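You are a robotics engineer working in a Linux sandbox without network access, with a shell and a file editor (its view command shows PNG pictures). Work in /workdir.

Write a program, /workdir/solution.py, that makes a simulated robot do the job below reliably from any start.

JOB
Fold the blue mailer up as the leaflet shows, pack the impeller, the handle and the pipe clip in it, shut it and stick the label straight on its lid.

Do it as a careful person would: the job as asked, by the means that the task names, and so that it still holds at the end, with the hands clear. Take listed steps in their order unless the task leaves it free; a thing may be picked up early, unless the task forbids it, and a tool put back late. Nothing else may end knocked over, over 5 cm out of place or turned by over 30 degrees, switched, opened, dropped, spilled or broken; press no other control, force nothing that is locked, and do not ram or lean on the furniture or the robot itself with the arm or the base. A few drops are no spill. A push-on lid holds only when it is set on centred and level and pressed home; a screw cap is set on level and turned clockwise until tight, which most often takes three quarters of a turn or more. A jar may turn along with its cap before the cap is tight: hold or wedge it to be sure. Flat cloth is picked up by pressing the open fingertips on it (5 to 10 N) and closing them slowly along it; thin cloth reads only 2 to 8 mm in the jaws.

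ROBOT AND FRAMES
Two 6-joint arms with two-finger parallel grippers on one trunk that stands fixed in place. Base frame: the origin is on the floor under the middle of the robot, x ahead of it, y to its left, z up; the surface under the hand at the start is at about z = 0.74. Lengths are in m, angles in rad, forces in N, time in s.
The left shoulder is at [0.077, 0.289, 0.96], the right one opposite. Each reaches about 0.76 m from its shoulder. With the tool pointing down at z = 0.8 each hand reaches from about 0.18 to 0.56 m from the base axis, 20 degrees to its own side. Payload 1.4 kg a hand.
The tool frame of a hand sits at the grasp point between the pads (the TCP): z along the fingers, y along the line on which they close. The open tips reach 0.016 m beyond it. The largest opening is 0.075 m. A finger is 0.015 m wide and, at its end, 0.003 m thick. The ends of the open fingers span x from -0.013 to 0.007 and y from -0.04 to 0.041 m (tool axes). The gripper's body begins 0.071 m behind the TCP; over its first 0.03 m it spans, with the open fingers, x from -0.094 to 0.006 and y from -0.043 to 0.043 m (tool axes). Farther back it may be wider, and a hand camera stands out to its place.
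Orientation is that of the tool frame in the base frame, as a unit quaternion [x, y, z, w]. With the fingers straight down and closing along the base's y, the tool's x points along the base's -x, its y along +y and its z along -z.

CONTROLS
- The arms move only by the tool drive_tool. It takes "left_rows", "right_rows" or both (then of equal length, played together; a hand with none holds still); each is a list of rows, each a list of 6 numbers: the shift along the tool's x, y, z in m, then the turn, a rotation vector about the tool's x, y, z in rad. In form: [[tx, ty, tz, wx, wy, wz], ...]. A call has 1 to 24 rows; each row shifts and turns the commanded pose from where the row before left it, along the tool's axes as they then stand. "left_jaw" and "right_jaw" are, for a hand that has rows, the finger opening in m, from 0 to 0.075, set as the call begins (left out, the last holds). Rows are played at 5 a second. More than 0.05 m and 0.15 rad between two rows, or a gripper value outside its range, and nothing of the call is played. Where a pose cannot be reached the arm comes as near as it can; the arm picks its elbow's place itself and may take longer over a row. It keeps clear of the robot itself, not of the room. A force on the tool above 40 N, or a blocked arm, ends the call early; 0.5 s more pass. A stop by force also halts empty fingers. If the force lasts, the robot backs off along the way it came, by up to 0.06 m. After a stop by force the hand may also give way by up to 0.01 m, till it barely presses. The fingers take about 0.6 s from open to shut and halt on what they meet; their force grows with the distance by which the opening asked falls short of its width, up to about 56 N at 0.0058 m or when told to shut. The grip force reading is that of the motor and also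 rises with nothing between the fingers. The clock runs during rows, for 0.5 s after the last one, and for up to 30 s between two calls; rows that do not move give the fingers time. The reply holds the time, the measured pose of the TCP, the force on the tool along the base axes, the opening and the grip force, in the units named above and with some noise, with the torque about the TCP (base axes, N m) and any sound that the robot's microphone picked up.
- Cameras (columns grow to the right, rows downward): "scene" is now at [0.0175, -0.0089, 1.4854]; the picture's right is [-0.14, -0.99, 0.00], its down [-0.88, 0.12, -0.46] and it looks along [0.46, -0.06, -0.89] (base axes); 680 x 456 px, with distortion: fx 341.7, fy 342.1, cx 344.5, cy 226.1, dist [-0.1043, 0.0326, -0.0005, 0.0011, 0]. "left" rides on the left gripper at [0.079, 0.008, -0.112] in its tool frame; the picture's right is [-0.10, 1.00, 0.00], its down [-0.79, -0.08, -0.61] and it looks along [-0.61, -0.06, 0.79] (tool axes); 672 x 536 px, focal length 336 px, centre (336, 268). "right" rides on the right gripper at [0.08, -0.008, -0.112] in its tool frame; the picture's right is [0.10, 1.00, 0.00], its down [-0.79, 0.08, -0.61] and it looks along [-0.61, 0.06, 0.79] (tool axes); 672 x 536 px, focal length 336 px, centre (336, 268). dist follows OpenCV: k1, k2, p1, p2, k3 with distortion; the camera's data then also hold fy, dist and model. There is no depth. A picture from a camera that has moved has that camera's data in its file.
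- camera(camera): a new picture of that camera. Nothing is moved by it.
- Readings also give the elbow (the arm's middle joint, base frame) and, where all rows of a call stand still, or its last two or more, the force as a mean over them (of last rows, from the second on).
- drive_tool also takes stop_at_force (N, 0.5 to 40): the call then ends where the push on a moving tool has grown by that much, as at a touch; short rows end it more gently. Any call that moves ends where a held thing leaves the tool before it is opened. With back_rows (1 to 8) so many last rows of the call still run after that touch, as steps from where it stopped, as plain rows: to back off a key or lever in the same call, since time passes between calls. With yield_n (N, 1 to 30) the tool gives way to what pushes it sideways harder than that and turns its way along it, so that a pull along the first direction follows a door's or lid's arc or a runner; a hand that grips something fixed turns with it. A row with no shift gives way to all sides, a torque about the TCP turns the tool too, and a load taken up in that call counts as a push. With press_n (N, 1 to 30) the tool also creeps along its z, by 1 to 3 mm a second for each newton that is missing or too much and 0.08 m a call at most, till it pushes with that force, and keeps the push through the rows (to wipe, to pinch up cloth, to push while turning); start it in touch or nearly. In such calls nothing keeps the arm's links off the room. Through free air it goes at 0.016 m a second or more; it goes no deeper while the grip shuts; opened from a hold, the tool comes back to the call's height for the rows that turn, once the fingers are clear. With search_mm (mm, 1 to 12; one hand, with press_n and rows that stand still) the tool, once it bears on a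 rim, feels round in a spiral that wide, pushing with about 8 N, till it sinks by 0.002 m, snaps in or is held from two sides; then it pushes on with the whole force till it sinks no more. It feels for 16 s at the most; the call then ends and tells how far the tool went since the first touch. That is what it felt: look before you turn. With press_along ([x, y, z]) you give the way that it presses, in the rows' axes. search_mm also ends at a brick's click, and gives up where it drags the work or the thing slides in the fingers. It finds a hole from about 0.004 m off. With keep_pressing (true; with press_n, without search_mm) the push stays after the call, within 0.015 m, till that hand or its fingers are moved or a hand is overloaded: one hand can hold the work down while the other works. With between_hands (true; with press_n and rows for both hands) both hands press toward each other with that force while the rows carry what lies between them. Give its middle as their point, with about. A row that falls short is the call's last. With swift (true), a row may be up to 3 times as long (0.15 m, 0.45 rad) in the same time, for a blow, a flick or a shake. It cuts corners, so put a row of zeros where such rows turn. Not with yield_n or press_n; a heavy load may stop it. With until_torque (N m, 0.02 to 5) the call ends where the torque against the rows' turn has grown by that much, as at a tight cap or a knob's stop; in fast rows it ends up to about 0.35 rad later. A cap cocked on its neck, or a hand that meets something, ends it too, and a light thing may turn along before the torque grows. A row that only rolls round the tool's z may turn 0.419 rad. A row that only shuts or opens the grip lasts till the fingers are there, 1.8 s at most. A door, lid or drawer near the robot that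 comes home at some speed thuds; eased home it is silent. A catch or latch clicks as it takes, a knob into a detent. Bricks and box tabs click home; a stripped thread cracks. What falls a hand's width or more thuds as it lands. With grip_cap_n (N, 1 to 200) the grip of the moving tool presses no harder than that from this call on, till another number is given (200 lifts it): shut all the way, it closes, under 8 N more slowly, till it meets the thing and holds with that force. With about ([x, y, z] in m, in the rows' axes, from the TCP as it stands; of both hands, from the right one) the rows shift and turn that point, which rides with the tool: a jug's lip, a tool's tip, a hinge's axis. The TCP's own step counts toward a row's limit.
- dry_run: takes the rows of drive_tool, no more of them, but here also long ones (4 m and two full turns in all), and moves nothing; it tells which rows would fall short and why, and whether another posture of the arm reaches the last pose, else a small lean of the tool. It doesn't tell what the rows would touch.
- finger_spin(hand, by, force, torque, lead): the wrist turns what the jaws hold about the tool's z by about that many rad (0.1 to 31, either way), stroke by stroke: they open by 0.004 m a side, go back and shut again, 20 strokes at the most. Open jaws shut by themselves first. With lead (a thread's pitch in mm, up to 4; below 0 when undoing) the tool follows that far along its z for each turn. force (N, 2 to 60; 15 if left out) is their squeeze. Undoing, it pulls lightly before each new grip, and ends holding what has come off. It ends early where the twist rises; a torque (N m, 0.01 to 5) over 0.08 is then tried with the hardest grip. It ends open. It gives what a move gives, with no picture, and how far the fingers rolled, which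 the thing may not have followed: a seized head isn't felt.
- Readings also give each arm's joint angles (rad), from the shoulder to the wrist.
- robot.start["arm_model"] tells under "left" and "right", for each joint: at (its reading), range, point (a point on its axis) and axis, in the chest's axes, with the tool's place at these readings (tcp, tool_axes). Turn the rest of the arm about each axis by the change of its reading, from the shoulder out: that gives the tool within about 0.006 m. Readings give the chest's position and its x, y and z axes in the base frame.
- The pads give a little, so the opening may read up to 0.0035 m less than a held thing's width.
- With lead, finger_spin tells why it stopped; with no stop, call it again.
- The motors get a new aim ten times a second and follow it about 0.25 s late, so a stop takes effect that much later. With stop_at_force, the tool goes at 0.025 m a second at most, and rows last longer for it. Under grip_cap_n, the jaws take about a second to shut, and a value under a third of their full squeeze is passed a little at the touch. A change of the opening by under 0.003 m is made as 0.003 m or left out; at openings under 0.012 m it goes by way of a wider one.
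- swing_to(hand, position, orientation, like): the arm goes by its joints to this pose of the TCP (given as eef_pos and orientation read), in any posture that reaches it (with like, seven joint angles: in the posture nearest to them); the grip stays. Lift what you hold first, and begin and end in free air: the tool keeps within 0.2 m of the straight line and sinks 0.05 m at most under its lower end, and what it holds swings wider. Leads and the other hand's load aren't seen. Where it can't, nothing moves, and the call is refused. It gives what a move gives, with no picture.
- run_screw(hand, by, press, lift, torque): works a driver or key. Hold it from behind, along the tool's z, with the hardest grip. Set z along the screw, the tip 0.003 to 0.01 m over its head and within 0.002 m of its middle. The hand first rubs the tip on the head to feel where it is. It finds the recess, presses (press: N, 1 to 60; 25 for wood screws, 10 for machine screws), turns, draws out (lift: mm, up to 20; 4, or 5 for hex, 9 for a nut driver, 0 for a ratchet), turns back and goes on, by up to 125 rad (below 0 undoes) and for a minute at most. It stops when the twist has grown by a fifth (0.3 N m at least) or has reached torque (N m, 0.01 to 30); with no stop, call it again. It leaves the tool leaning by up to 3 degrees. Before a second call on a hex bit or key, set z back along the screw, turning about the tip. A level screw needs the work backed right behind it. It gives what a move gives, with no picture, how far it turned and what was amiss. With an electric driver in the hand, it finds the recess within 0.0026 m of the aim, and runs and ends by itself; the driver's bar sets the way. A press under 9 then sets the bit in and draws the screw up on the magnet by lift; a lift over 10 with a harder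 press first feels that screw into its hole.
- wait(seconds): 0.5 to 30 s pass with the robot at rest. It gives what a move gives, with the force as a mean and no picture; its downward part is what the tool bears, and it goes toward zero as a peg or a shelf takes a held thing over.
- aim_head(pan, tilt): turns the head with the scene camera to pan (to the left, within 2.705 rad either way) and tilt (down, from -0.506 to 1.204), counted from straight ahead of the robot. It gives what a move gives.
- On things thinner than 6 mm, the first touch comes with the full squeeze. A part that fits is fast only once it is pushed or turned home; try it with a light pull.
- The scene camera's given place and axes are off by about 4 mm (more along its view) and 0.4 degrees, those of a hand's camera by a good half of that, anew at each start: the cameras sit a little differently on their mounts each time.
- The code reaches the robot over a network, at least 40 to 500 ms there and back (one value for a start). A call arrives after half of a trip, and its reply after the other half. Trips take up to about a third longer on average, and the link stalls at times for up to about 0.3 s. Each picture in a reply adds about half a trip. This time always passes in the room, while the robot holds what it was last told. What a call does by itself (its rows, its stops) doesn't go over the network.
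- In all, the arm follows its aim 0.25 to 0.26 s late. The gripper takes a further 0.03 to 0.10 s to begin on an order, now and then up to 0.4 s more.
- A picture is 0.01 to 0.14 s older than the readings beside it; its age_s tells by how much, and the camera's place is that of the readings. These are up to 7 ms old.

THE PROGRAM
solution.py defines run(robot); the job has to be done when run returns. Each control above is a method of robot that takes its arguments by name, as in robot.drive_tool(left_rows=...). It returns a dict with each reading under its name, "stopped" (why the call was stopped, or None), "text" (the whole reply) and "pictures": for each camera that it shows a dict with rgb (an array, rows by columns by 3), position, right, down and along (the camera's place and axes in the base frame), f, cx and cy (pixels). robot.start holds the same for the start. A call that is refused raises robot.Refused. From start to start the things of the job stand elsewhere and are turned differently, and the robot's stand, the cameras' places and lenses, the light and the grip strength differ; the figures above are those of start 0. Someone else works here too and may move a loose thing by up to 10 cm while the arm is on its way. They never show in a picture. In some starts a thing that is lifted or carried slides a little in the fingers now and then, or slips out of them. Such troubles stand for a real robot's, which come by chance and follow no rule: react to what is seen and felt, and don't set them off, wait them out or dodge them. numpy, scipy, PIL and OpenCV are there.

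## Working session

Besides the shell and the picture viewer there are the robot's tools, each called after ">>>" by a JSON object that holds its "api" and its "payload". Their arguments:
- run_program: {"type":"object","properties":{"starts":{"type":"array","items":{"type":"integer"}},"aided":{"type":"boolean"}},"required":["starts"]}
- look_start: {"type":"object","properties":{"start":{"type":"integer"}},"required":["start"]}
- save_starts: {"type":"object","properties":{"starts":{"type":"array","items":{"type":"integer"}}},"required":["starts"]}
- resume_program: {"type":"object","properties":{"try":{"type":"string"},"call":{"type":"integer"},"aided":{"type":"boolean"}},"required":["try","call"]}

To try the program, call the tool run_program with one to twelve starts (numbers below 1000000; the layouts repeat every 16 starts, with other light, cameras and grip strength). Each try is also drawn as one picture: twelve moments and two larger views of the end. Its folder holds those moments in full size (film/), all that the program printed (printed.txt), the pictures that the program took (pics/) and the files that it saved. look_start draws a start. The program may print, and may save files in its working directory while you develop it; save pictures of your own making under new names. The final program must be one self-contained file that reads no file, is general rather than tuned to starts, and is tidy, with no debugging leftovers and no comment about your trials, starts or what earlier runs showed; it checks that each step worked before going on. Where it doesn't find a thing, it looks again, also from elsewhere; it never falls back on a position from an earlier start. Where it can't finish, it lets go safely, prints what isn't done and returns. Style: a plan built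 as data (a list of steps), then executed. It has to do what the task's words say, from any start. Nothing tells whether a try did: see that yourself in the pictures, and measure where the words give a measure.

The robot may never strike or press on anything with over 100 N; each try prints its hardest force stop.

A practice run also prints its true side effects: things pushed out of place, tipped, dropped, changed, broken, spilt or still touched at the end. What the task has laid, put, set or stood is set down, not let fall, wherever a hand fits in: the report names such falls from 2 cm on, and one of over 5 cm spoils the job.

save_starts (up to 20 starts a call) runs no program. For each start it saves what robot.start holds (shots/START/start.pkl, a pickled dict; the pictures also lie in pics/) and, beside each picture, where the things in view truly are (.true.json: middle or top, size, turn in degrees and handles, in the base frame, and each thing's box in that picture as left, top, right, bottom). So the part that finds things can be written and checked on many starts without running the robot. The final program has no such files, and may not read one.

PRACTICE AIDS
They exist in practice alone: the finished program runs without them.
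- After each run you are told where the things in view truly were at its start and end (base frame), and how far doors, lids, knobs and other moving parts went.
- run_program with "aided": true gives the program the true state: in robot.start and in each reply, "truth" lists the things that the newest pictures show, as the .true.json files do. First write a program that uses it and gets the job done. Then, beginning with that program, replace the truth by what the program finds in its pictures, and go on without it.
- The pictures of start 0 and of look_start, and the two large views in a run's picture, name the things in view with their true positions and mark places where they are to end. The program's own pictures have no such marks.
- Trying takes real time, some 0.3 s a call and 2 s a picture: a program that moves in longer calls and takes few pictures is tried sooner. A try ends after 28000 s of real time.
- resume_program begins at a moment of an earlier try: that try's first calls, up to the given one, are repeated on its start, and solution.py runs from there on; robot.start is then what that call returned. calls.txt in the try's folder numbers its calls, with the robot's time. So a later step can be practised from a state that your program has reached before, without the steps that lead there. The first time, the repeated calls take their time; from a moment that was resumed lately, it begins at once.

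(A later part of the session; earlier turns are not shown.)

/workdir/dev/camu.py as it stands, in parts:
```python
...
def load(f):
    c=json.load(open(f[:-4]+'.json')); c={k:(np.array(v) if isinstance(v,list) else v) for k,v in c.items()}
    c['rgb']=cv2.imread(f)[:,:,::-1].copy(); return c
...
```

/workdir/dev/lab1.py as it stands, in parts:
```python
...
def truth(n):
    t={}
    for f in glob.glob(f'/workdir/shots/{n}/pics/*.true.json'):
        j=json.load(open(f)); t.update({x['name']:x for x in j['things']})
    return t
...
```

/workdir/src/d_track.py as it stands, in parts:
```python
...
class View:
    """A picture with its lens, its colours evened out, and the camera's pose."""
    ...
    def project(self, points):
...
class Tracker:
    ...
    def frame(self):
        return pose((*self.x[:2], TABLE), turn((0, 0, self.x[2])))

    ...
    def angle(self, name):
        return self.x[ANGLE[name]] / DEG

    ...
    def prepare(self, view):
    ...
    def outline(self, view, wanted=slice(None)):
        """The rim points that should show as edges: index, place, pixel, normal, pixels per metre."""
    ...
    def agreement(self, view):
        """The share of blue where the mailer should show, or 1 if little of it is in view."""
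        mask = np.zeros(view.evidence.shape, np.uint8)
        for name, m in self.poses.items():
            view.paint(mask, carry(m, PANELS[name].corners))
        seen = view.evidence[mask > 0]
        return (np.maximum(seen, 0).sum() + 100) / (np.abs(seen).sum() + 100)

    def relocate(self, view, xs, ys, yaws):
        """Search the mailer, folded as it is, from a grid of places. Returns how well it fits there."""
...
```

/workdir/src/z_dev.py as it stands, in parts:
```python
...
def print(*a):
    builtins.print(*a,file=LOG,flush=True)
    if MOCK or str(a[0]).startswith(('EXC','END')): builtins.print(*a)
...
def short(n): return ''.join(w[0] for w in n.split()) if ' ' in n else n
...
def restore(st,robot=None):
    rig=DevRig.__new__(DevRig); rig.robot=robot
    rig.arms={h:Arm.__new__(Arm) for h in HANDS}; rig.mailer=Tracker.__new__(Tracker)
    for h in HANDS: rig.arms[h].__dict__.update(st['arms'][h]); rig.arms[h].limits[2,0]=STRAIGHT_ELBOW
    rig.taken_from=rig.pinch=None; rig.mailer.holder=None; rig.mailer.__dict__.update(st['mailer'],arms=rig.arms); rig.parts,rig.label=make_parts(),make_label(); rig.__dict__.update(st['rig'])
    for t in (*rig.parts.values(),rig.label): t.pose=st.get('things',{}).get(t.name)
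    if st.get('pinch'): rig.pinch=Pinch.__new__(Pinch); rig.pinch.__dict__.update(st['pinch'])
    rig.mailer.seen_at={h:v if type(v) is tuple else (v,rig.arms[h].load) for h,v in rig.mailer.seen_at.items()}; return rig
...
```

```bash
cd /workdir/src; ./sh.py 93:11 3 0.62 579p 590 594 609 614 627; grep -n "ri=\|rt=\|rw=" ../runs/093_start11/log.txt | cut -c1-200 | tail -22
```

```text
129:up #451 r:[ -4.7 -96.4 111. ] F[ 0 -1 -4] j0.0/38 box(403,200,1) e(-1,2,1) rfe=89 ri=4 ro=83 rt=5
131:wipe 57 48 [1.3 0.  1. ] #455 r:[ -6.  -62.6  65.8] F[-2 -6  3] j48.5/0 rbe=90 ri=10 ro=90 rt=81
132:wipe 56 38 [3.  0.1 1.7] #457 r:[ -7.3 -64.9  59.4] F[-1 -7  3] j38.0/2 box(403,200,1) e(-1,2,1) ri=12 rt=100
133:wipe 50 34 [ 6.9  0.2 -0.4] #459 r:[ -6.9 -66.8  54.1] F[-6 -8  5] j32.3/2 ri=31
134:wipe 40 32 [9.4 0.3 1.1] #461 r:[  3.2 -67.2  37.5] F[-6 -8  5] j32.3/2 ri=49
136:wipe 28 30 [10.9  0.4  3.3] #465 r:[ 13.7 -70.4  24.5] F[-2 -4  5] j29.7/3 box(404,201,2) e(-1,2,0) ri=59
137:wipe 20 30 [12.3  0.4  3.5] #467 r:[ 19.8 -71.   19.6] F[-3 -1  4] j30.0/3 box(405,202,2) e(-2,1,0) ri=61
140:close #471 r:[ 17.5 -78.1  21.8] F[4 1 0] j8.6/35 box(406,204,3) e(-1,1,0) ri=107 rt=73
143:eased #474 r:[ 14.1 -79.6  12.9] F[ 1  2 19] j12.5/0 ri=90 rt=89
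176:  arc 111 now 105 b-13 shift[-25.   17.5  -5.8] #604 r:[ 30.8 -74.  135.5] F[ 1 -8  2] j0.0/41 box(406,62,-4) e(4,-0,2) lid=19 rw=26
177:  measure right wing likely 58 -> None true 11.7 #610 box(406,62,-4) e(1,2,1) back=91 rw=12 tuck=42
178:  arc 148 now 150 b-3 shift[-10.1   3.5  -5. ] #622 r:[ 24.6 -46.6 124.7] F[-4 -5  3] j0.0/41 box(413,69,1) e(-3,-0,-2) lid=2 rw=-0
179:  measure right wing likely 87 -> 3.1+-0.7 true 4.8 #627 back=89 lid=5 rw=5
180:  arc 93 now 80 b-12 shift[-20.4  10.5  -0.4] #639 r:[ 24.1 -86.6 129.7] F[ 6 -4  0] j0.0/41 box(409,67,-2) e(-1,-1,1) rw=49
181:  measure right wing likely 42 -> 27.3+-0.9 true 26.5 #644 box(408,66,-2) e(-1,1,0) back=91 rw=26
```

View /tmp/m.png

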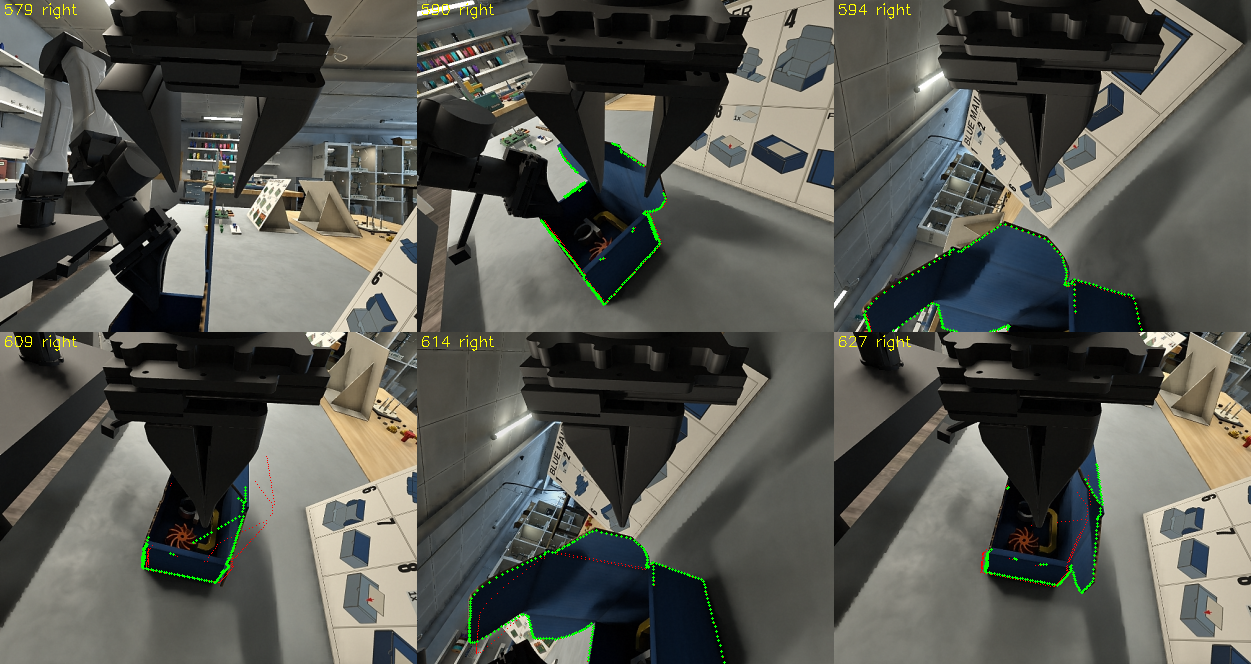

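```bash
cd /workdir; for r in 072 073 074 075 076 077; do echo "--- $r"; grep -E "^(roof|down|==|  measure|EXC)" runs/${r}_start11/printed.txt | sed -E 's/(front|back|lfe|lbe|li|lo|lt|rfe|rbe|ri|ro|rt)=[0-9]+ ?//g' | cut -c1-170 | tail -16; done
```

```text
--- 072
== 7 raise_back left @71 t=133.7
  measure back likely 86 -> 85.9+-0.9 true 85.5 #109 box(317,22,-6) e(-2,2,0) lw=13 rbe=-8
== 8 slide 0.42 0.075 0 ((-15, 125), (-15, -125)) @112 t=246.6
== 9 raise_front right @129 t=282.9
down #147 r:[-76.4 -40.3  35.1] F[-3 -3  6] j3.3/12 box(410,65,-3) e(-5,3,2) lw=13 rbe=-6
  measure front likely 55 -> 56.3+-0.6 true 55.8 #153 box(410,66,-2) e(-1,1,0) lw=13 rbe=-6
== 10 hold_front right @153 t=340.7
== 11 fold_ear left back @163 t=355.0
  measure left back ear likely 34 -> None true 16.8 #183 box(398,63,-2) e(-1,2,0) lw=13
  measure left back ear likely 88 -> 91.9+-1.0 true 91.2 #194 box(398,63,-2) e(0,1,0) lw=13
  measure left back ear likely 87 -> 91.3+-0.9 true 91.2 #196 box(398,63,-2) e(-0,2,0) lw=13
== 12 fold_ear left front @196 t=429.9
  measure left front ear likely 90 -> None true 20.0 #215 box(408,58,-6) e(-3,1,0) 
  measure left front ear likely 87 -> 29.8+-0.5 true 29.0 #217 box(408,58,-6) e(-2,1,0) lw=13
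== 13 right_back left @217 t=477.0
EXC Trouble("the left hand can't reach [0.522, 0.228, 0.899]") [('right_back', 971), ('move', 734), ('commands', 173)]
--- 073
== 9 raise_front right @139 t=301.1
down #156 r:[-76.1 -39.5  34.9] F[-3 -2  4] j3.0/21 box(406,64,-4) e(-6,3,3) lw=9 rbe=-6
  measure front likely 55 -> 56.7+-0.6 true 56.4 #162 box(406,65,-2) e(-1,1,1) lw=9 rbe=-6
== 10 hold_front right @162 t=357.8
== 11 right_back left @172 t=371.8
  measure back likely 86 -> 85.9+-1.2 true 85.4 #183 box(408,67,-3) e(-0,1,1) lw=9
== 12 ear left back @183 t=398.4
  measure left back ear likely 86 -> 81.7+-1.4 true 86.1 #211 box(408,67,-3) e(-0,2,1) lw=9 rbe=-6
== 13 ear left front @211 t=446.5
  measure left front ear likely 87 -> 87.0+-0.9 true 86.3 #230 box(409,66,-3) e(-2,3,-0) lw=9 rbe=-6
== 14 right_back left @230 t=489.7
  measure back likely 86 -> 85.9+-1.0 true 85.8 #242 box(409,66,-3) e(-2,3,-0) lw=9
== 15 curl_wall left @242 t=518.8
== 16 wipe_wall left ((57, 48, 26, 4), (56, 38, 14, 4), (50, 34, 2, 4), (40, 32, 0, 3.5), (28, 30, 0, 3), (20, 30, 0, 2.5), (19, 30, 0, 2)) @254 t=543.4
== 17 lock_wall left @268 t=558.5
== 18 stop @284 t=581.9
--- 074
== 17 lock_wall left @268 t=558.5
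== 18 hold_wall left @274 t=568.6
== 19 let_front_go right @276 t=572.0
== 20 carry_box left 0.4 0.2 @280 t=576.7
== 21 fold_ear right back @283 t=584.0
  measure right back ear likely 85 -> 84.9+-0.9 true 86.2 #302 box(399,194,-3,t1) e(-7,6,2) lw=9 
== 22 fold_ear right front @302 t=630.8
  measure right front ear likely 86 -> 86.0+-1.1 true 87.2 #322 box(400,195,-2,t1) e(-6,6,0) lw=9 
== 23 curl_wall right 90 15 @322 t=675.9
== 24 wipe_wall right ((57, 48, 26, 4), (56, 38, 14, 4), (50, 34, 2, 4), (40, 32, 0, 3.5), (28, 30, 0, 3), (20, 30, 0, 2.5), (19, 30, 0, 2)) @334 t=702.6
== 25 lock_wall right @349 t=719.6
== 26 stop @355 t=729.9
--- 075
== 26 let_wall_go right @355 t=729.9
== 27 carry_box left 0.4 0.06 @357 t=735.6
== 28 let_wall_go left @360 t=741.5
== 29 hold_ridge left @362 t=748.1
== 30 fold_tuck right @369 t=759.1
  measure tuck likely 85 -> 81.1+-1.0 true ? #391 box(418,68,-2) e(-4,-1,-1) lw=9
== 31 fold_wing right @391 t=811.4
  measure right wing likely 89 -> None true 1.5 #411 box(383,66,-24) e(29,0,21) lw=9 tuck=80
== 32 hold_ridge right @411 t=856.8
== 33 let_go left @418 t=872.6
== 34 fold_wing left @421 t=878.0
  measure left wing likely 89 -> None true ? #442 box(361,-27,5) e(49,94,-8) 
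== 35 shut_lid left @442 t=925.3
EXC Trouble('the move was cut short: out of reach') [('shut_lid', 1286), ('move', 734), ('play', 714)]
--- 076
== 37 shut_lid left @471 t=997.7
roof 6 108 46 [ -4.3  -2.9 -15.1] #478 l:[ 36.9   5.2 188. ] F[-2  1  1] j60.1/0 box(424,63,-4) e(-5,8,1) lw=87 rw=93 tuck=44
roof 12 120 42 [-17.   -3.7 -20. ] #480 l:[ 45.4   2.3 177.5] F[ 5 -2  6] j45.2/0 box(424,63,-4,t3) e(-5,8,1) lw=87 rw=93 tuck=44
roof 24 120 45 [-20.   -3.9 -20. ] #482 l:[ 36.7   1.5 174.4] F[ 4  0 10] j45.5/1 box(424,63,-4) e(-5,8,1) lw=87 rw=93 tuck=44
roof 36 120 46 [-20.   -3.7 -20. ] #484 l:[ 37.5   1.5 168.9] F[ 3 -1 10] j45.5/2 box(424,63,-4,t1) e(-5,8,1) lw=87 rw=93 tuck=44
roof 48 120 47 [-20.   -4.9 -20. ] #486 l:[ 18.5   3.3 144.7] F[2 0 8] j45.5/2 box(421,63,-4) e(-2,8,1) lw=86 lid=13 rw=93 tuck=44
roof 58 119 45 [-20.   -5.9 -20. ] #488 l:[ 17.8   3.2 141. ] F[ 1  1 10] j45.5/2 box(421,63,-4) e(-2,8,1) lw=86 lid=16 rw=93 tuck=50
roof 67 116 42 [-20.   -6.9 -20. ] #490 l:[ 12.9   3.4 137.4] F[-1  2 11] j42.2/3 box(421,63,-4) e(-2,8,1) lw=86 lid=22 rw=93 tuck=51
down 69 [-20.   -6.7 -20. ] #492 l:[ -4.8   1.5 125.7] F[-3  3 10] j72.6/2 box(422,63,-4) e(-3,8,1) lw=86 lid=24 rw=93 tuck=45
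down 78 [-20.   -3.8 -20. ] #494 l:[-16.   -3.4  90.2] F[ 0 -1  7] j72.6/2 box(413,60,-2) e(6,11,-1) lw=88 lid=37 rw=93 tuck=62
down 86 [-20.   -1.2 -20. ] #496 l:[-18.8  -2.9  78.8] F[0 0 7] j72.6/2 box(413,60,-2) e(6,11,-1) lw=88 lid=49 rw=93 tuck=55
down 92 [-20.    3.3 -20. ] #498 l:[-13.9  -5.7  74.9] F[-1  1 10] j70.9/5 box(412,59,-2) e(7,12,-1) lw=88 lid=48 rw=93 tuck=62
down 95 [-20.    7.2 -20. ] #500 l:[-12.8  -4.8  74.2] F[-1 -1 10] j70.6/5 box(412,59,-2) e(7,12,-1) lw=88 lid=48 rw=93 tuck=62
  measure lid likely 86 -> 30.1+-0.8 true 23.6 #503 box(416,59,-1) e(2,12,-2) lw=87 lid=24 rw=93 tuck=42
== 38 lk @503 t=1050.0
== 39 stop @504 t=1050.0
--- 077
== 27 carry_box left 0.4 0.06 @357 t=735.6
== 28 let_wall_go left @360 t=741.5
== 29 tst @362 t=748.2
EXC Trouble('the move was cut short: out of reach') [('tst', 1419), ('move', 734), ('play', 714)]
```

```bash
cd /workdir; ls runs/093_start13/pics | tail -60 | tr '\n' ' '; cat src/x/com.py; cat /tmp/ed.py; cat dev/mont.py
```

```text
717_left.json 717_left.png 719_left.json 719_left.png 721_left.json 721_left.png 723_left.json 723_left.png 726_left.json 726_left.png 731_scene.json 731_scene.png 732_scene.json 732_scene.png 735_left.json 735_left.png 743_scene.json 743_scene.png 745_left.json 745_left.png 754_scene.json 754_scene.png 756_left.json 756_left.png 764_scene.json 764_scene.png 765_scene.json 765_scene.png 767_right.json 767_right.png 770_right.json 770_right.png 774_right.json 774_right.png 777_right.json 777_right.png 779_right.json 779_right.png 781_right.json 781_right.png 783_right.json 783_right.png 785_right.json 785_right.png 789_left.json 789_left.png 793_left.json 793_left.png 797_left.json 797_left.png 800_left.json 800_left.png 809_right.json 809_right.png 819_left.json 819_left.png 822_left.json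 822_left.png 861_left.json 861_left.png def sub(f,a,b,n=1):
    s=open('/workdir/src/'+f).read(); assert s.count(a)>=1,(f,a); assert n==0 or s.count(a)==1,('many',f,a); open('/workdir/src/'+f,'w').write(s.replace(a,b))
import sys,cv2,numpy as np,os
# usage: mont.py out cols scale files...   (hand pictures are turned upright)
out,cols,sc=sys.argv[1],int(sys.argv[2]),float(sys.argv[3]); ims=[]
for f in sys.argv[4:]:
    im=cv2.imread(f)
    if f.endswith(('_left.png','_right.png')): im=im[::-1,::-1].copy()
    im=cv2.resize(im,None,fx=sc,fy=sc,interpolation=cv2.INTER_AREA if sc<1 else cv2.INTER_CUBIC)
    cv2.putText(im,os.path.basename(f)[:-4],(3,14),0,0.5,(0,255,255),1); ims.append(im)
H=max(i.shape[0] for i in ims);W=max(i.shape[1] for i in ims)
g=np.zeros((H*((len(ims)+cols-1)//cols),W*cols,3),np.uint8)
for k,i in enumerate(ims): g[k//cols*H:k//cols*H+i.shape[0],k%cols*W:k%cols*W+i.shape[1]]=i
cv2.imwrite(out,g)
```

```bash
cd /workdir; ls runs/093_start13/pics/*_left.png | tail -32 | head -24 | xargs -n1 basename | tr '\n' ' '; python3 dev/mont.py /tmp/m.png 4 0.48 $(ls runs/093_start13/pics/*_left.png | awk -F/ '{n=$NF+0; if(n>=695&&n<=726) print}' | head -16)
```

```text
577_left.png 584_left.png 587_left.png 591_left.png 598_left.png 670_left.png 687_left.png 695_left.png 699_left.png 701_left.png 703_left.png 705_left.png 707_left.png 709_left.png 711_left.png 713_left.png 715_left.png 717_left.png 719_left.png 721_left.png 723_left.png 726_left.png 735_left.png 745_left.png 
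```

View /tmp/m.png

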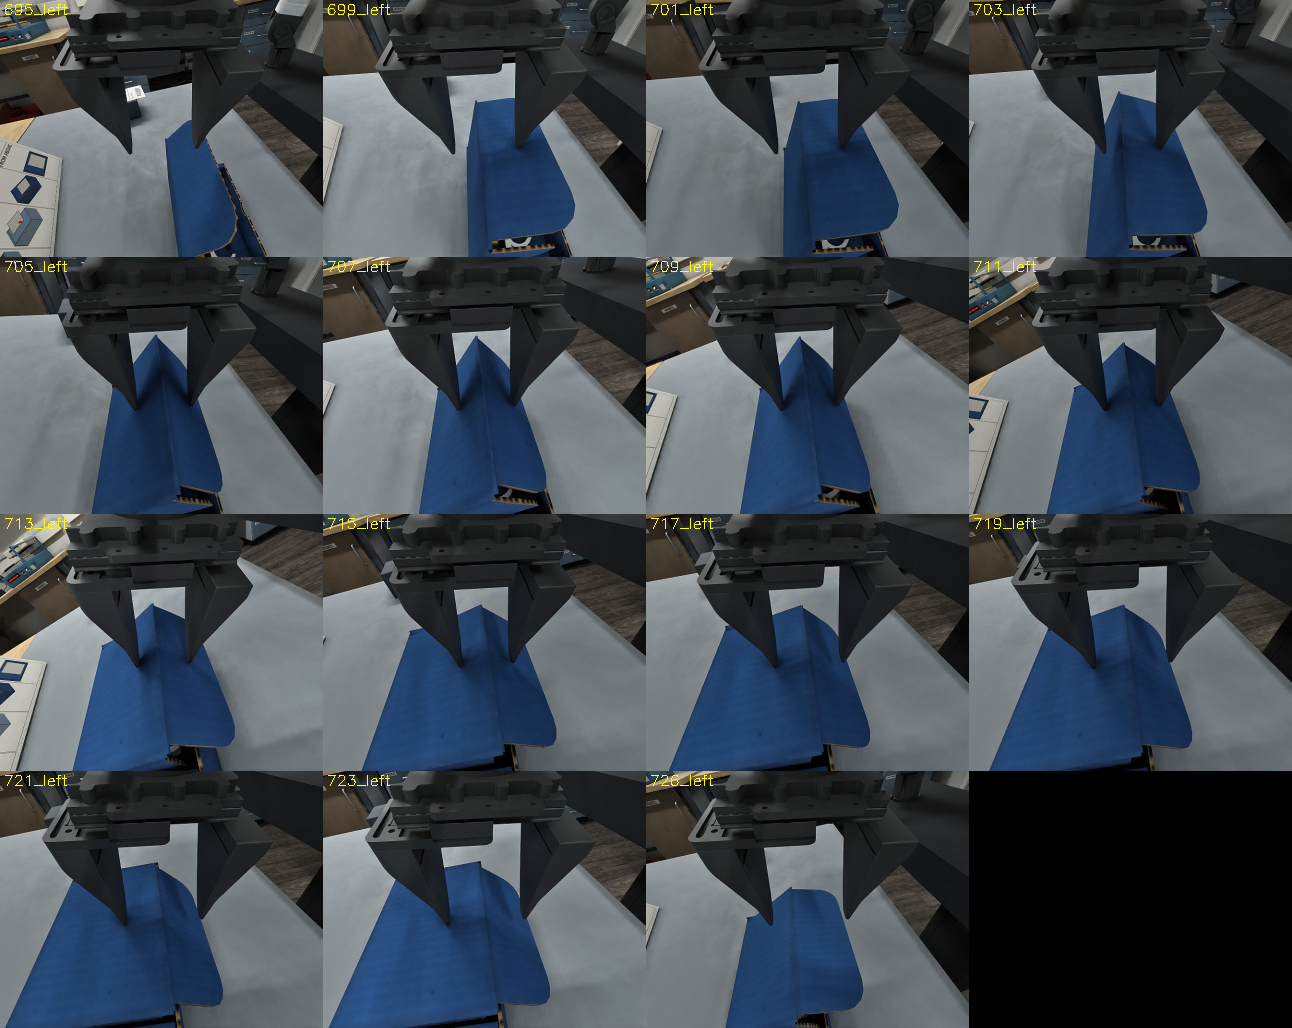

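```bash
cd /workdir/src; cat > /tmp/t1.py <<'E'
import sys,pickle,numpy as np,cv2
sys.path.insert(0,'/workdir'); import solution as S
d='/workdir/runs/093_start11'
for n in (654,657,660,481,489):
    c,pic,st,fresh=pickle.load(open(f'{d}/look{n:03d}.pkl','rb')); rig=S.restore(st); k=rig.mailer
    v=S.View(c,pic); k.prepare(v); a0=k.agreement(v); x0=k.x.copy()
    x,y,yaw=(k.x[S.PLACE]+np.outer((-1,0,1),(0.06,0.06,15*S.DEG))).T
    a=k.relocate(v,x,y,yaw/S.DEG)
    print(n,c,round(a0,2),round(a,2),x0[:2]*1e3,k.x[:2]*1e3,k.x[2]/S.DEG,rig.truth['blue mailer']['centre'],{S.short(m):(round(k.angle(m)),fresh.get(m)) for m in S.CREASES})
    if n==654:
        im=np.asarray(pic['rgb'])[:,:,::-1].copy(); p=v.project(k.frame[:3,3][None])[0].astype(int)
        sl=np.s_[p[1]-90:p[1]+60,p[0]-90:p[0]+90]
        A=cv2.resize(im[sl],None,fx=3,fy=3,interpolation=cv2.INTER_CUBIC); B=A.copy()
        for q in k.outline(v)[2]: cv2.circle(B,tuple(map(int,(q-(p[0]-90,p[1]-90)+0.5)*3)),1,(0,255,0),-1)
        E=cv2.resize(((np.clip((v.tint - 0.17) / 0.08, -1, 1)+1)*127).astype(np.uint8)[sl],None,fx=3,fy=3,interpolation=cv2.INTER_NEAREST)
        cv2.imwrite('/tmp/m.png',np.hstack([np.clip(B*1.6,0,255).astype(np.uint8),cv2.cvtColor(E,cv2.COLOR_GRAY2BGR)]))
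E
cd /tmp && python3 /tmp/t1.py
```

```text
654 scene 0.8 0.8 [407.3  66.7] [408.3  69. ] -1.5806808279745064 [0.408, 0.066, 0.741] {'front': (85, None), 'back': (90, None), 'lid': (9, 6.4), 'tuck': (38, 42.5), 'lo': (86, 89.7), 'lt': (90, 79.7), 'li': (90, 99.6), 'lfe': (90, 89.5), 'lbe': (90, 89.5), 'lw': (13, 12.0), 'ro': (90, None), 'rt': (90, None), 'ri': (90, None), 'rfe': (90, None), 'rbe': (90, None), 'rw': (28, None)}
657 scene 0.79 0.79 [408.3  69. ] [408.3  68.8] -1.6939762033301227 [0.408, 0.066, 0.741] {'front': (84, None), 'back': (91, None), 'lid': (8, 6.4), 'tuck': (39, 42.5), 'lo': (86, 89.7), 'lt': (90, 79.7), 'li': (90, 99.6), 'lfe': (90, 89.5), 'lbe': (90, 89.5), 'lw': (13, 12.0), 'ro': (90, None), 'rt': (90, None), 'ri': (90, None), 'rfe': (90, None), 'rbe': (90, None), 'rw': (27, None)}
660 scene 0.79 0.79 [408.3  68.8] [408.3  68.7] -1.634685830961906 [0.408, 0.066, 0.741] {'front': (83, None), 'back': (91, None), 'lid': (8, 6.4), 'tuck': (39, 42.5), 'lo': (86, 89.7), 'lt': (90, 79.7), 'li': (90, 99.6), 'lfe': (91, 89.5), 'lbe': (90, 89.5), 'lw': (13, 12.0), 'ro': (90, None), 'rt': (90, None), 'ri': (90, None), 'rfe': (90, None), 'rbe': (90, None), 'rw': (28, None)}
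481 scene 0.97 0.91 [410.8  56.8] [415.   60.6] -0.2594150142461775 [0.415, 0.059, 0.742] {'front': (89, 89.0), 'back': (89, 88.9), 'lid': (2, 0.1), 'tuck': (0, None), 'lo': (90, 90.3), 'lt': (90, 80.7), 'li': (90, 99.6), 'lfe': (90, 89.9), 'lbe': (90, None), 'lw': (10, 12.0), 'ro': (90, None), 'rt': (90, 89.4), 'ri': (90, None), 'rfe': (90, 89.5), 'rbe': (90, None), 'rw': (0, None)}
489 scene 0.96 0.96 [415.   60.1] [414.5  61.5] -0.3875656396475909 [0.414, 0.058, 0.741] {'front': (88, None), 'back': (89, None), 'lid': (2, 0.1), 'tuck': (0, 1.0), 'lo': (89, 89.6), 'lt': (90, 82.0), 'li': (90, 97.4), 'lfe': (90, 89.5), 'lbe': (90, None), 'lw': (10, 12.0), 'ro': (90, None), 'rt': (90, None), 'ri': (90, None), 'rfe': (90, None), 'rbe': (90, None), 'rw': (0, None)}
```

View /tmp/m.png

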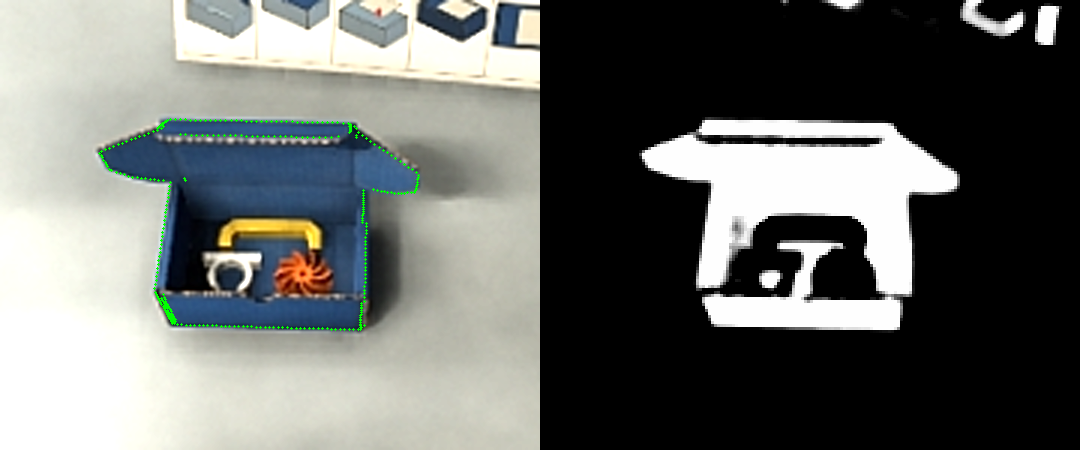

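```bash
cd /workdir/runs; for s in 7 9; do echo "--- $s"; sed -n '/== 5 /,$p' 093_start$s/log.txt | grep -E "^(stroke|  end|shoved|==|EXC|  !!|  look|Trouble)" | cut -c1-170 | head -62; done
```

```text
--- 7
== 5 lay_out @71 t=141
stroke right 4 [256.  -89.6   0. ] [ 4.3  2.5 -8.7] to [357.1  45. ] -0 #71 
  look73 right 224/244 jump 20 agree 0.99
  !! 77 ['stops so far: 1, the hardest at 40 N', 'stopped in row 11 (right hand): the force on the tool passed its limit at 40 N (the readings are from after the stop); t
  !! 78 ['stops so far: 1, the hardest at 40 N']
EXC 5 @78 the move was cut short: stopped in row 11 (right hand): the force on the tool passed its limit at 40 N (the re ['lay_out', 'shove', 'stroke']
Trouble in raising the back wall: the move was cut short: stopped in row 11 (right hand): the force on the tool passed its limit at 40 N (the readings are from after the 
  !! 79 ['stops so far: 1, the hardest at 40 N']
  !! 80 ['stops so far: 1, the hardest at 40 N']
  !! 81 ['stops so far: 1, the hardest at 40 N']
  !! 82 ['stops so far: 1, the hardest at 40 N']
  !! 83 ['stops so far: 1, the hardest at 40 N']
EXC TypeError("can't multiply sequence by non-int of type 'numpy.bool'") [('carry_out', 2326), ('take_stock', 2312)]
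--- 9
== 5 lay_out @51 t=105
stroke right 4 [ 190.  -152.7    0. ] [ 2.6  0.  -9.7] to [334.6  43.6] 0 #51 
  look53 right 119/126 jump 26 agree 0.99
  end [-15.6 -33.4   5.5] #58 box(331,40,-4) e(5,-6,-0) 
shoved #62 
stroke left 12 [30.  0.  3.] [ 2.6  0.  -9.7] to [325.2  83.2] -4 #62 
  end [-8.   1.2 -2.9] #68 box(322,81,-5) e(14,-46,1) 
shoved #72 box(321,83,-5) e(5,-5,-1) 
stroke right 4 [256.  -89.6   0. ] [ 5.   0.  -8.7] to [326.7  86.3] 0 #72 
  end [-13.8 -38.1   5.3] #78 
shoved #82 
stroke right 4 [256.  -89.6   0. ] [ 5.   0.  -8.7] to [326.8  86.2] -0 #82 
  end [-14.  -38.9   5.1] #88 box(321,83,-5) e(6,-5,-1) 
shoved #92 
stroke right 4 [256.  -89.6   0. ] [ 5.   0.  -8.7] to [327.1  86.3] 0 #92 
  end [-12.2 -38.3   5. ] #98 
shoved #102 
stroke right 4 [256.  -89.6   0. ] [ 5.   0.  -8.7] to [327.3  86.4] 0 #102 
  end [-13.4 -38.5   4.9] #108 
shoved #112 
stroke right 4 [256.  -89.6   0. ] [ 5.   0.  -8.7] to [327.4  86.4] 0 #112 
  end [-13.9 -38.2   4.8] #118 
shoved #122 
stroke right 4 [256.  -89.6   0. ] [ 5.   0.  -8.7] to [327.5  86.5] 0 #122 
  end [-12.3 -39.2   5.1] #128 
shoved #132 
stroke right 4 [256.  -89.6   0. ] [ 5.   0.  -8.7] to [327.8  86.6] -0 #132 
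  end [-10.6 -37.5   5.4] #138 
shoved #142 
stroke right 4 [256.  -89.6   0. ] [ 5.   0.  -8.7] to [327.8  86.6] 0 #142 
  end [ -8.3 -29.7   5.9] #148 
shoved #152 
stroke right 4 [256.  -89.6   0. ] [ 5.   0.  -8.7] to [328.   86.7] -0 #152 
  end [-0.8  1.4  5.8] #158 box(321,89,-1) e(7,-10,-5) 
shoved #162 box(320,89,-1) e(6,-4,-0) 
== 6 prise_wing left @162 t=420
== 7 lift_back left @187 t=478
== 8 raise_back left @208 t=522
== 9 flatten_wing left @250 t=645
== 10 step_back @261 t=666
== 11 move_on @265 t=679
EXC 11 @265 the mailer doesn't slide to its place ['move_on', 'shove']
Trouble in folding the left side wall: the mailer doesn't slide to its place.
EXC TypeError("can't multiply sequence by non-int of type 'numpy.bool'") [('carry_out', 2326), ('take_stock', 2312)]
```

```bash
cd /workdir/runs; for s in 2 15 11 13; do echo "--- $s"; sed -n '/== 5 /,/== 12 /p' 093_start$s/log.txt | grep -E "^(stroke|  end|shoved|== (5|11)|EXC|  !!|  look|Trouble|back)" | cut -c1-170 | head -62; done
```

```text
--- 2
== 5 lay_out @70 t=131
stroke right 12 [30.  0.  3.] [ 2.6  0.  -9.7] to [355.2  70.6] -62 #70 
  end [10.6 -1.6  1.9] #76 box(388,61,-61) e(107,-62,-1) 
shoved #80 box(385,62,-61) e(3,4,1) 
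stroke left 4 [ 69. 205.   0.] [ 2.5 -4.3 -8.7] to [256.1  88.2] -5 #80 
  end [-6.7 -3.1 -0.8] #87 box(267,68,-2) e(123,-3,-59) 
shoved #91 box(265,68,-1) e(5,2,0) 
stroke left 12 [30.  0.  3.] [ 1.3 -2.2 -9.7] to [325.   20.6] -1 #91 
  end [-24.2  19.8  -2.5] #97 box(296,38,0) e(-27,32,-1) 
shoved #101 box(296,38,0) e(4,3,-0) 
stroke left 12 [30. -0.  3.] [ 2.2 -1.3 -9.7] to [325.  20.] -0 #101 
  end [-20.4  16.6  -2.2] #107 box(306,29,0) e(-5,11,-0) 
shoved #111 box(308,27,0) e(4,3,0) 
stroke left 12 [30.  0.  3.] [ 2.6  0.  -9.7] to [325.   19.9] 0 #111 
  end [-10.2   7.9  -1.7] #117 box(316,22,0) e(-3,8,0) 
shoved #121 box(316,22,0) e(5,2,0) 
back #224 
== 11 move_on @224 t=500
stroke left 12 [  0. 122.   3.] [ 0.  -5.  -8.7] to [420.  75.] -0 #224 
  end [-1.3  0.9 -1.2] #230 box(386,66,-14) e(-58,-42,14) back=81
shoved #235 box(386,66,-14) e(5,2,0) 
stroke left 4 [ -69. -205.    0.] [ 1.3 -2.2 -9.7] to [416.9  60.4] -0 #235 
  end [15.6 -6.   2.3] #242 box(395,60,-7) e(-4,8,-7) 
  !! 244 ["left hand out of reach, approached as far as the arm can: row 5 (row 5: the arm can't take that pose from this posture; short by 0.013 m and 0.017 rad)"]
EXC 11 @244 the move was cut short: out of reach ['move_on', 'shove', 'stroke']
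Trouble in folding the left side wall: the move was cut short: out of reach.
EXC TypeError("can't multiply sequence by non-int of type 'numpy.bool'") [('carry_out', 2326), ('take_stock', 2312)]
--- 15
== 5 lay_out @69 t=141
stroke right 12 [30. -0.  3.] [ 5.   0.  -8.7] to [439.3  40.2] -172 #69 
  look71 right 165/178 jump 21 agree 0.99
  end [ 4.9 20.3  3.9] #75 box(468,7,196) e(124,-63,-368) 
shoved #79 box(467,8,196) e(10,-3,-360) 
stroke left 4 [ -69. -205.    0.] [ 1.3 -2.2 -9.7] to [407.   -4.1] -136 #79 
  end [-3.6  0.2  1.9] #85 box(407,-1,224) e(67,7,-388) 
shoved #89 box(407,-1,224) e(7,-2,-360) 
stroke right 4 [-83. 154.   0.] [ 5.   0.  -8.7] to [332.6  53.4] -113 #89 
  end [ 7.8 -3.9  3.3] #95 box(328,42,248) e(88,-43,-384) 
shoved #99 box(326,42,248) e(9,-1,-359) 
stroke right 4 [ 69. 205.   0.] [ 5.   0.  -8.7] to [322.4  95.7] -89 #99 
  end [  4.8 -25.4   8.1] #105 box(309,73,267) e(27,-31,-378) 
shoved #109 box(309,74,267) e(9,-0,-360) 
stroke left 12 [30.  0.  3.] [ 2.2 -1.3 -9.7] to [385.3  89.5] -93 #109 
  end [-24.6   9.6  -8.4] #115 box(356,85,265) e(-40,-11,-358) 
shoved #119 box(359,85,265) e(7,1,-360) 
stroke right 4 [256.  -89.6   0. ] [  0.   0. -10.] to [411.2  95.6] -61 #119 
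  end [3.2 6.6 2.8] #126 box(405,97,-62) e(-37,-12,-32) 
shoved #130 box(405,97,-61) e(9,1,0) 
stroke left 4 [ 69. 205.   0.] [ 5.   0.  -8.7] to [281.7 120.7] -6 #130 
  end [-7.4  0.6  0.2] #137 box(285,102,-1) e(128,-4,-60) 
shoved #141 box(284,102,-1) e(7,-1,1) 
stroke left 12 [30.  0.  3.] [ 2.2 -1.3 -9.7] to [325.   32.2] -0 #141 
  end [-27.7  34.6  -6.5] #147 box(301,64,-1) e(-11,36,1) 
shoved #151 box(304,59,0) e(7,-1,1) 
stroke left 12 [30. -0.  3.] [ 2.6  0.  -9.7] to [325.   31.5] 1 #151 
  end [-21.1  26.8  -6.6] #157 box(309,51,0) e(2,7,1) 
shoved #161 box(311,48,0) e(7,-1,1) 
stroke left 12 [30.  0.  3.] [ 2.6  0.  -9.7] to [325.   31.3] 1 #161 
  end [-19.7  24.5  -6.1] #167 
shoved #171 box(314,46,0) e(7,-1,1) 
stroke left 12 [30.  0.  3.] [ 2.6  0.  -9.7] to [325.   31.3] 1 #171 
  end [-16.7  22.9  -5.8] #177 
shoved #181 box(315,44,0) e(7,-0,1) 
stroke left 12 [30.  0.  3.] [ 2.6  0.  -9.7] to [325.   31.2] 1 #181 
  end [-12.   16.8  -5.6] #187 
shoved #191 box(316,42,0) e(7,-0,1) 
back #307 
== 11 move_on @307 t=755
stroke left 12 [   0. -122.    3.] [ 0.  -2.6 -9.7] to [420.   74.8] 1 #307 
  look309 left 9/64 jump 13 agree 0.98
EXC 11 @310 the mailer has been moved ['move_on', 'shove', 'stroke']
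Trouble in folding the left side wall: the mailer has been moved.
EXC TypeError("can't multiply sequence by non-int of type 'numpy.bool'") [('carry_out', 2326), ('take_stock', 2312)]
--- 11
== 5 lay_out @50 t=91
stroke right 4 [256.  -89.6   0. ] [ 2.6  0.  -9.7] to [260.8  56.9] -0 #50 
  look52 right 82/82 jump 13 agree 1.00
  end [-2.6 -4.2  0.3] #56 box(256,50,-2) e(3,-5,-6) 
shoved #60 box(256,50,-2) e(3,3,0) 
stroke left 12 [30.  0.  3.] [ 1.3 -2.2 -9.7] to [325.   27.3] -2 #60 
  look62 left 193/242 jump 16 agree 1.00
  end [-20.4  12.9   0.7] #66 box(301,33,-1) e(-42,20,-1) 
shoved #70 box(301,33,-1) e(4,3,-0) 
stroke left 12 [30. -0.  3.] [ 2.6  0.  -9.7] to [325.   26.8] -1 #70 
  end [-16.6  10.4  -0.4] #76 box(309,29,-2) e(-5,7,1) 
shoved #80 box(309,29,-2) e(3,3,1) 
stroke left 12 [30.  0.  3.] [ 2.6  0.  -9.7] to [325.   26.9] -1 #80 
  end [-12.1   9.5  -0.3] #86 box(314,27,-2) e(-2,5,1) 
shoved #90 box(314,27,-2) e(3,3,1) 
back #206 
== 11 move_on @206 t=452
stroke left 12 [  0. 122.   3.] [ 0.  -5.  -8.7] to [420.   75.5] -2 #206 
  end [-24.3  -5.5   0.1] #212 box(382,63,-12) e(-66,-33,10) back=81
shoved #217 box(383,63,-12) e(-0,3,0) 
stroke left 4 [ -69. -205.    0.] [ 0.  -2.6 -9.7] to [404.9  60.2] 0 #217 
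  end [-14.    3.6   2.8] #224 box(395,59,-3) e(-13,7,-9) 
shoved #229 box(395,59,-3) e(0,3,0) 
stroke left 12 [  0. 122.   3.] [ 5.   0.  -8.7] to [420.   75.8] -3 #229 
  end [-6.7 -0.9  1.1] #235 box(415,69,-5) e(-20,-6,3) 
shoved #239 box(415,69,-5) e(-0,4,0) 
stroke left 4 [ -69. -205.    0.] [ 2.2 -1.3 -9.7] to [424.7  71.1] -0 #239 
  end [11.4 -6.6  5.1] #246 box(424,64,1) e(-9,9,-6) 
shoved #251 box(424,65,1) e(-1,4,0) 
--- 13
== 5 lay_out @71 t=145
stroke right 12 [30.  0.  3.] [ 2.6  0.  -9.7] to [332.3  -7.9] 29 #71 
  end [ 7.3 -4.   2.2] #77 box(358,-23,27) e(80,-78,2) 
shoved #81 box(358,-23,27) e(2,1,0) 
stroke right 4 [  69. -205.    0.] [ 2.6  0.  -9.7] to [292.4 -10.9] 0 #81 
  end [ 7.5 -0.9  0.6] #87 box(302,-10,1) e(57,-13,26) 
shoved #91 box(301,-9,0) e(2,-0,0) 
stroke left 12 [30.  0.  3.] [ 2.6  0.  -9.7] to [325.   19.6] 0 #91 
  look93 left 172/179 jump 17 agree 0.99
  end [-4.   9.6 -2. ] #97 box(320,19,0) e(-18,-27,1) 
shoved #101 box(321,20,0) e(1,1,-0) 
back #200 
== 11 move_on @200 t=462
stroke left 12 [  0. 122.   3.] [ 0.  -5.  -8.7] to [420.   75.1] -0 #200 
  end [-15.1   1.4  -1.7] #206 box(385,65,-13) e(-64,-43,13) back=80
shoved #211 box(385,65,-13) e(-3,3,1) 
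stroke left 4 [ -69. -205.    0.] [ 0.  -2.6 -9.7] to [406.3  61.6] -0 #211 
  end [-5.2  3.  -0. ] #218 box(402,60,-1) e(-20,8,-11) 
shoved #223 box(402,60,-1) e(-3,3,0) 
stroke left 12 [  0. 122.   3.] [ 5.   0.  -8.7] to [420.   75.2] -1 #223 
  end [-16.4  -2.3  -0.3] #229 box(414,65,-2) e(-15,-1,1) 
shoved #233 box(415,65,-3) e(-3,5,1) 
```

```bash
cd /workdir; ls runs/093_start7/film; python3 dev/mont.py /tmp/m.png 3 0.62 runs/093_start13/pics/{770_right,777_right,781_right,785_right,789_left,809_right}.png
```

```text
00_0s.png
01_11s.png
02_16s.png
03_22s.png
04_44s.png
05_61s.png
06_80s.png
07_99s.png
08_122s.png
09_139s.png
10_157s.png
11_170s.png
```

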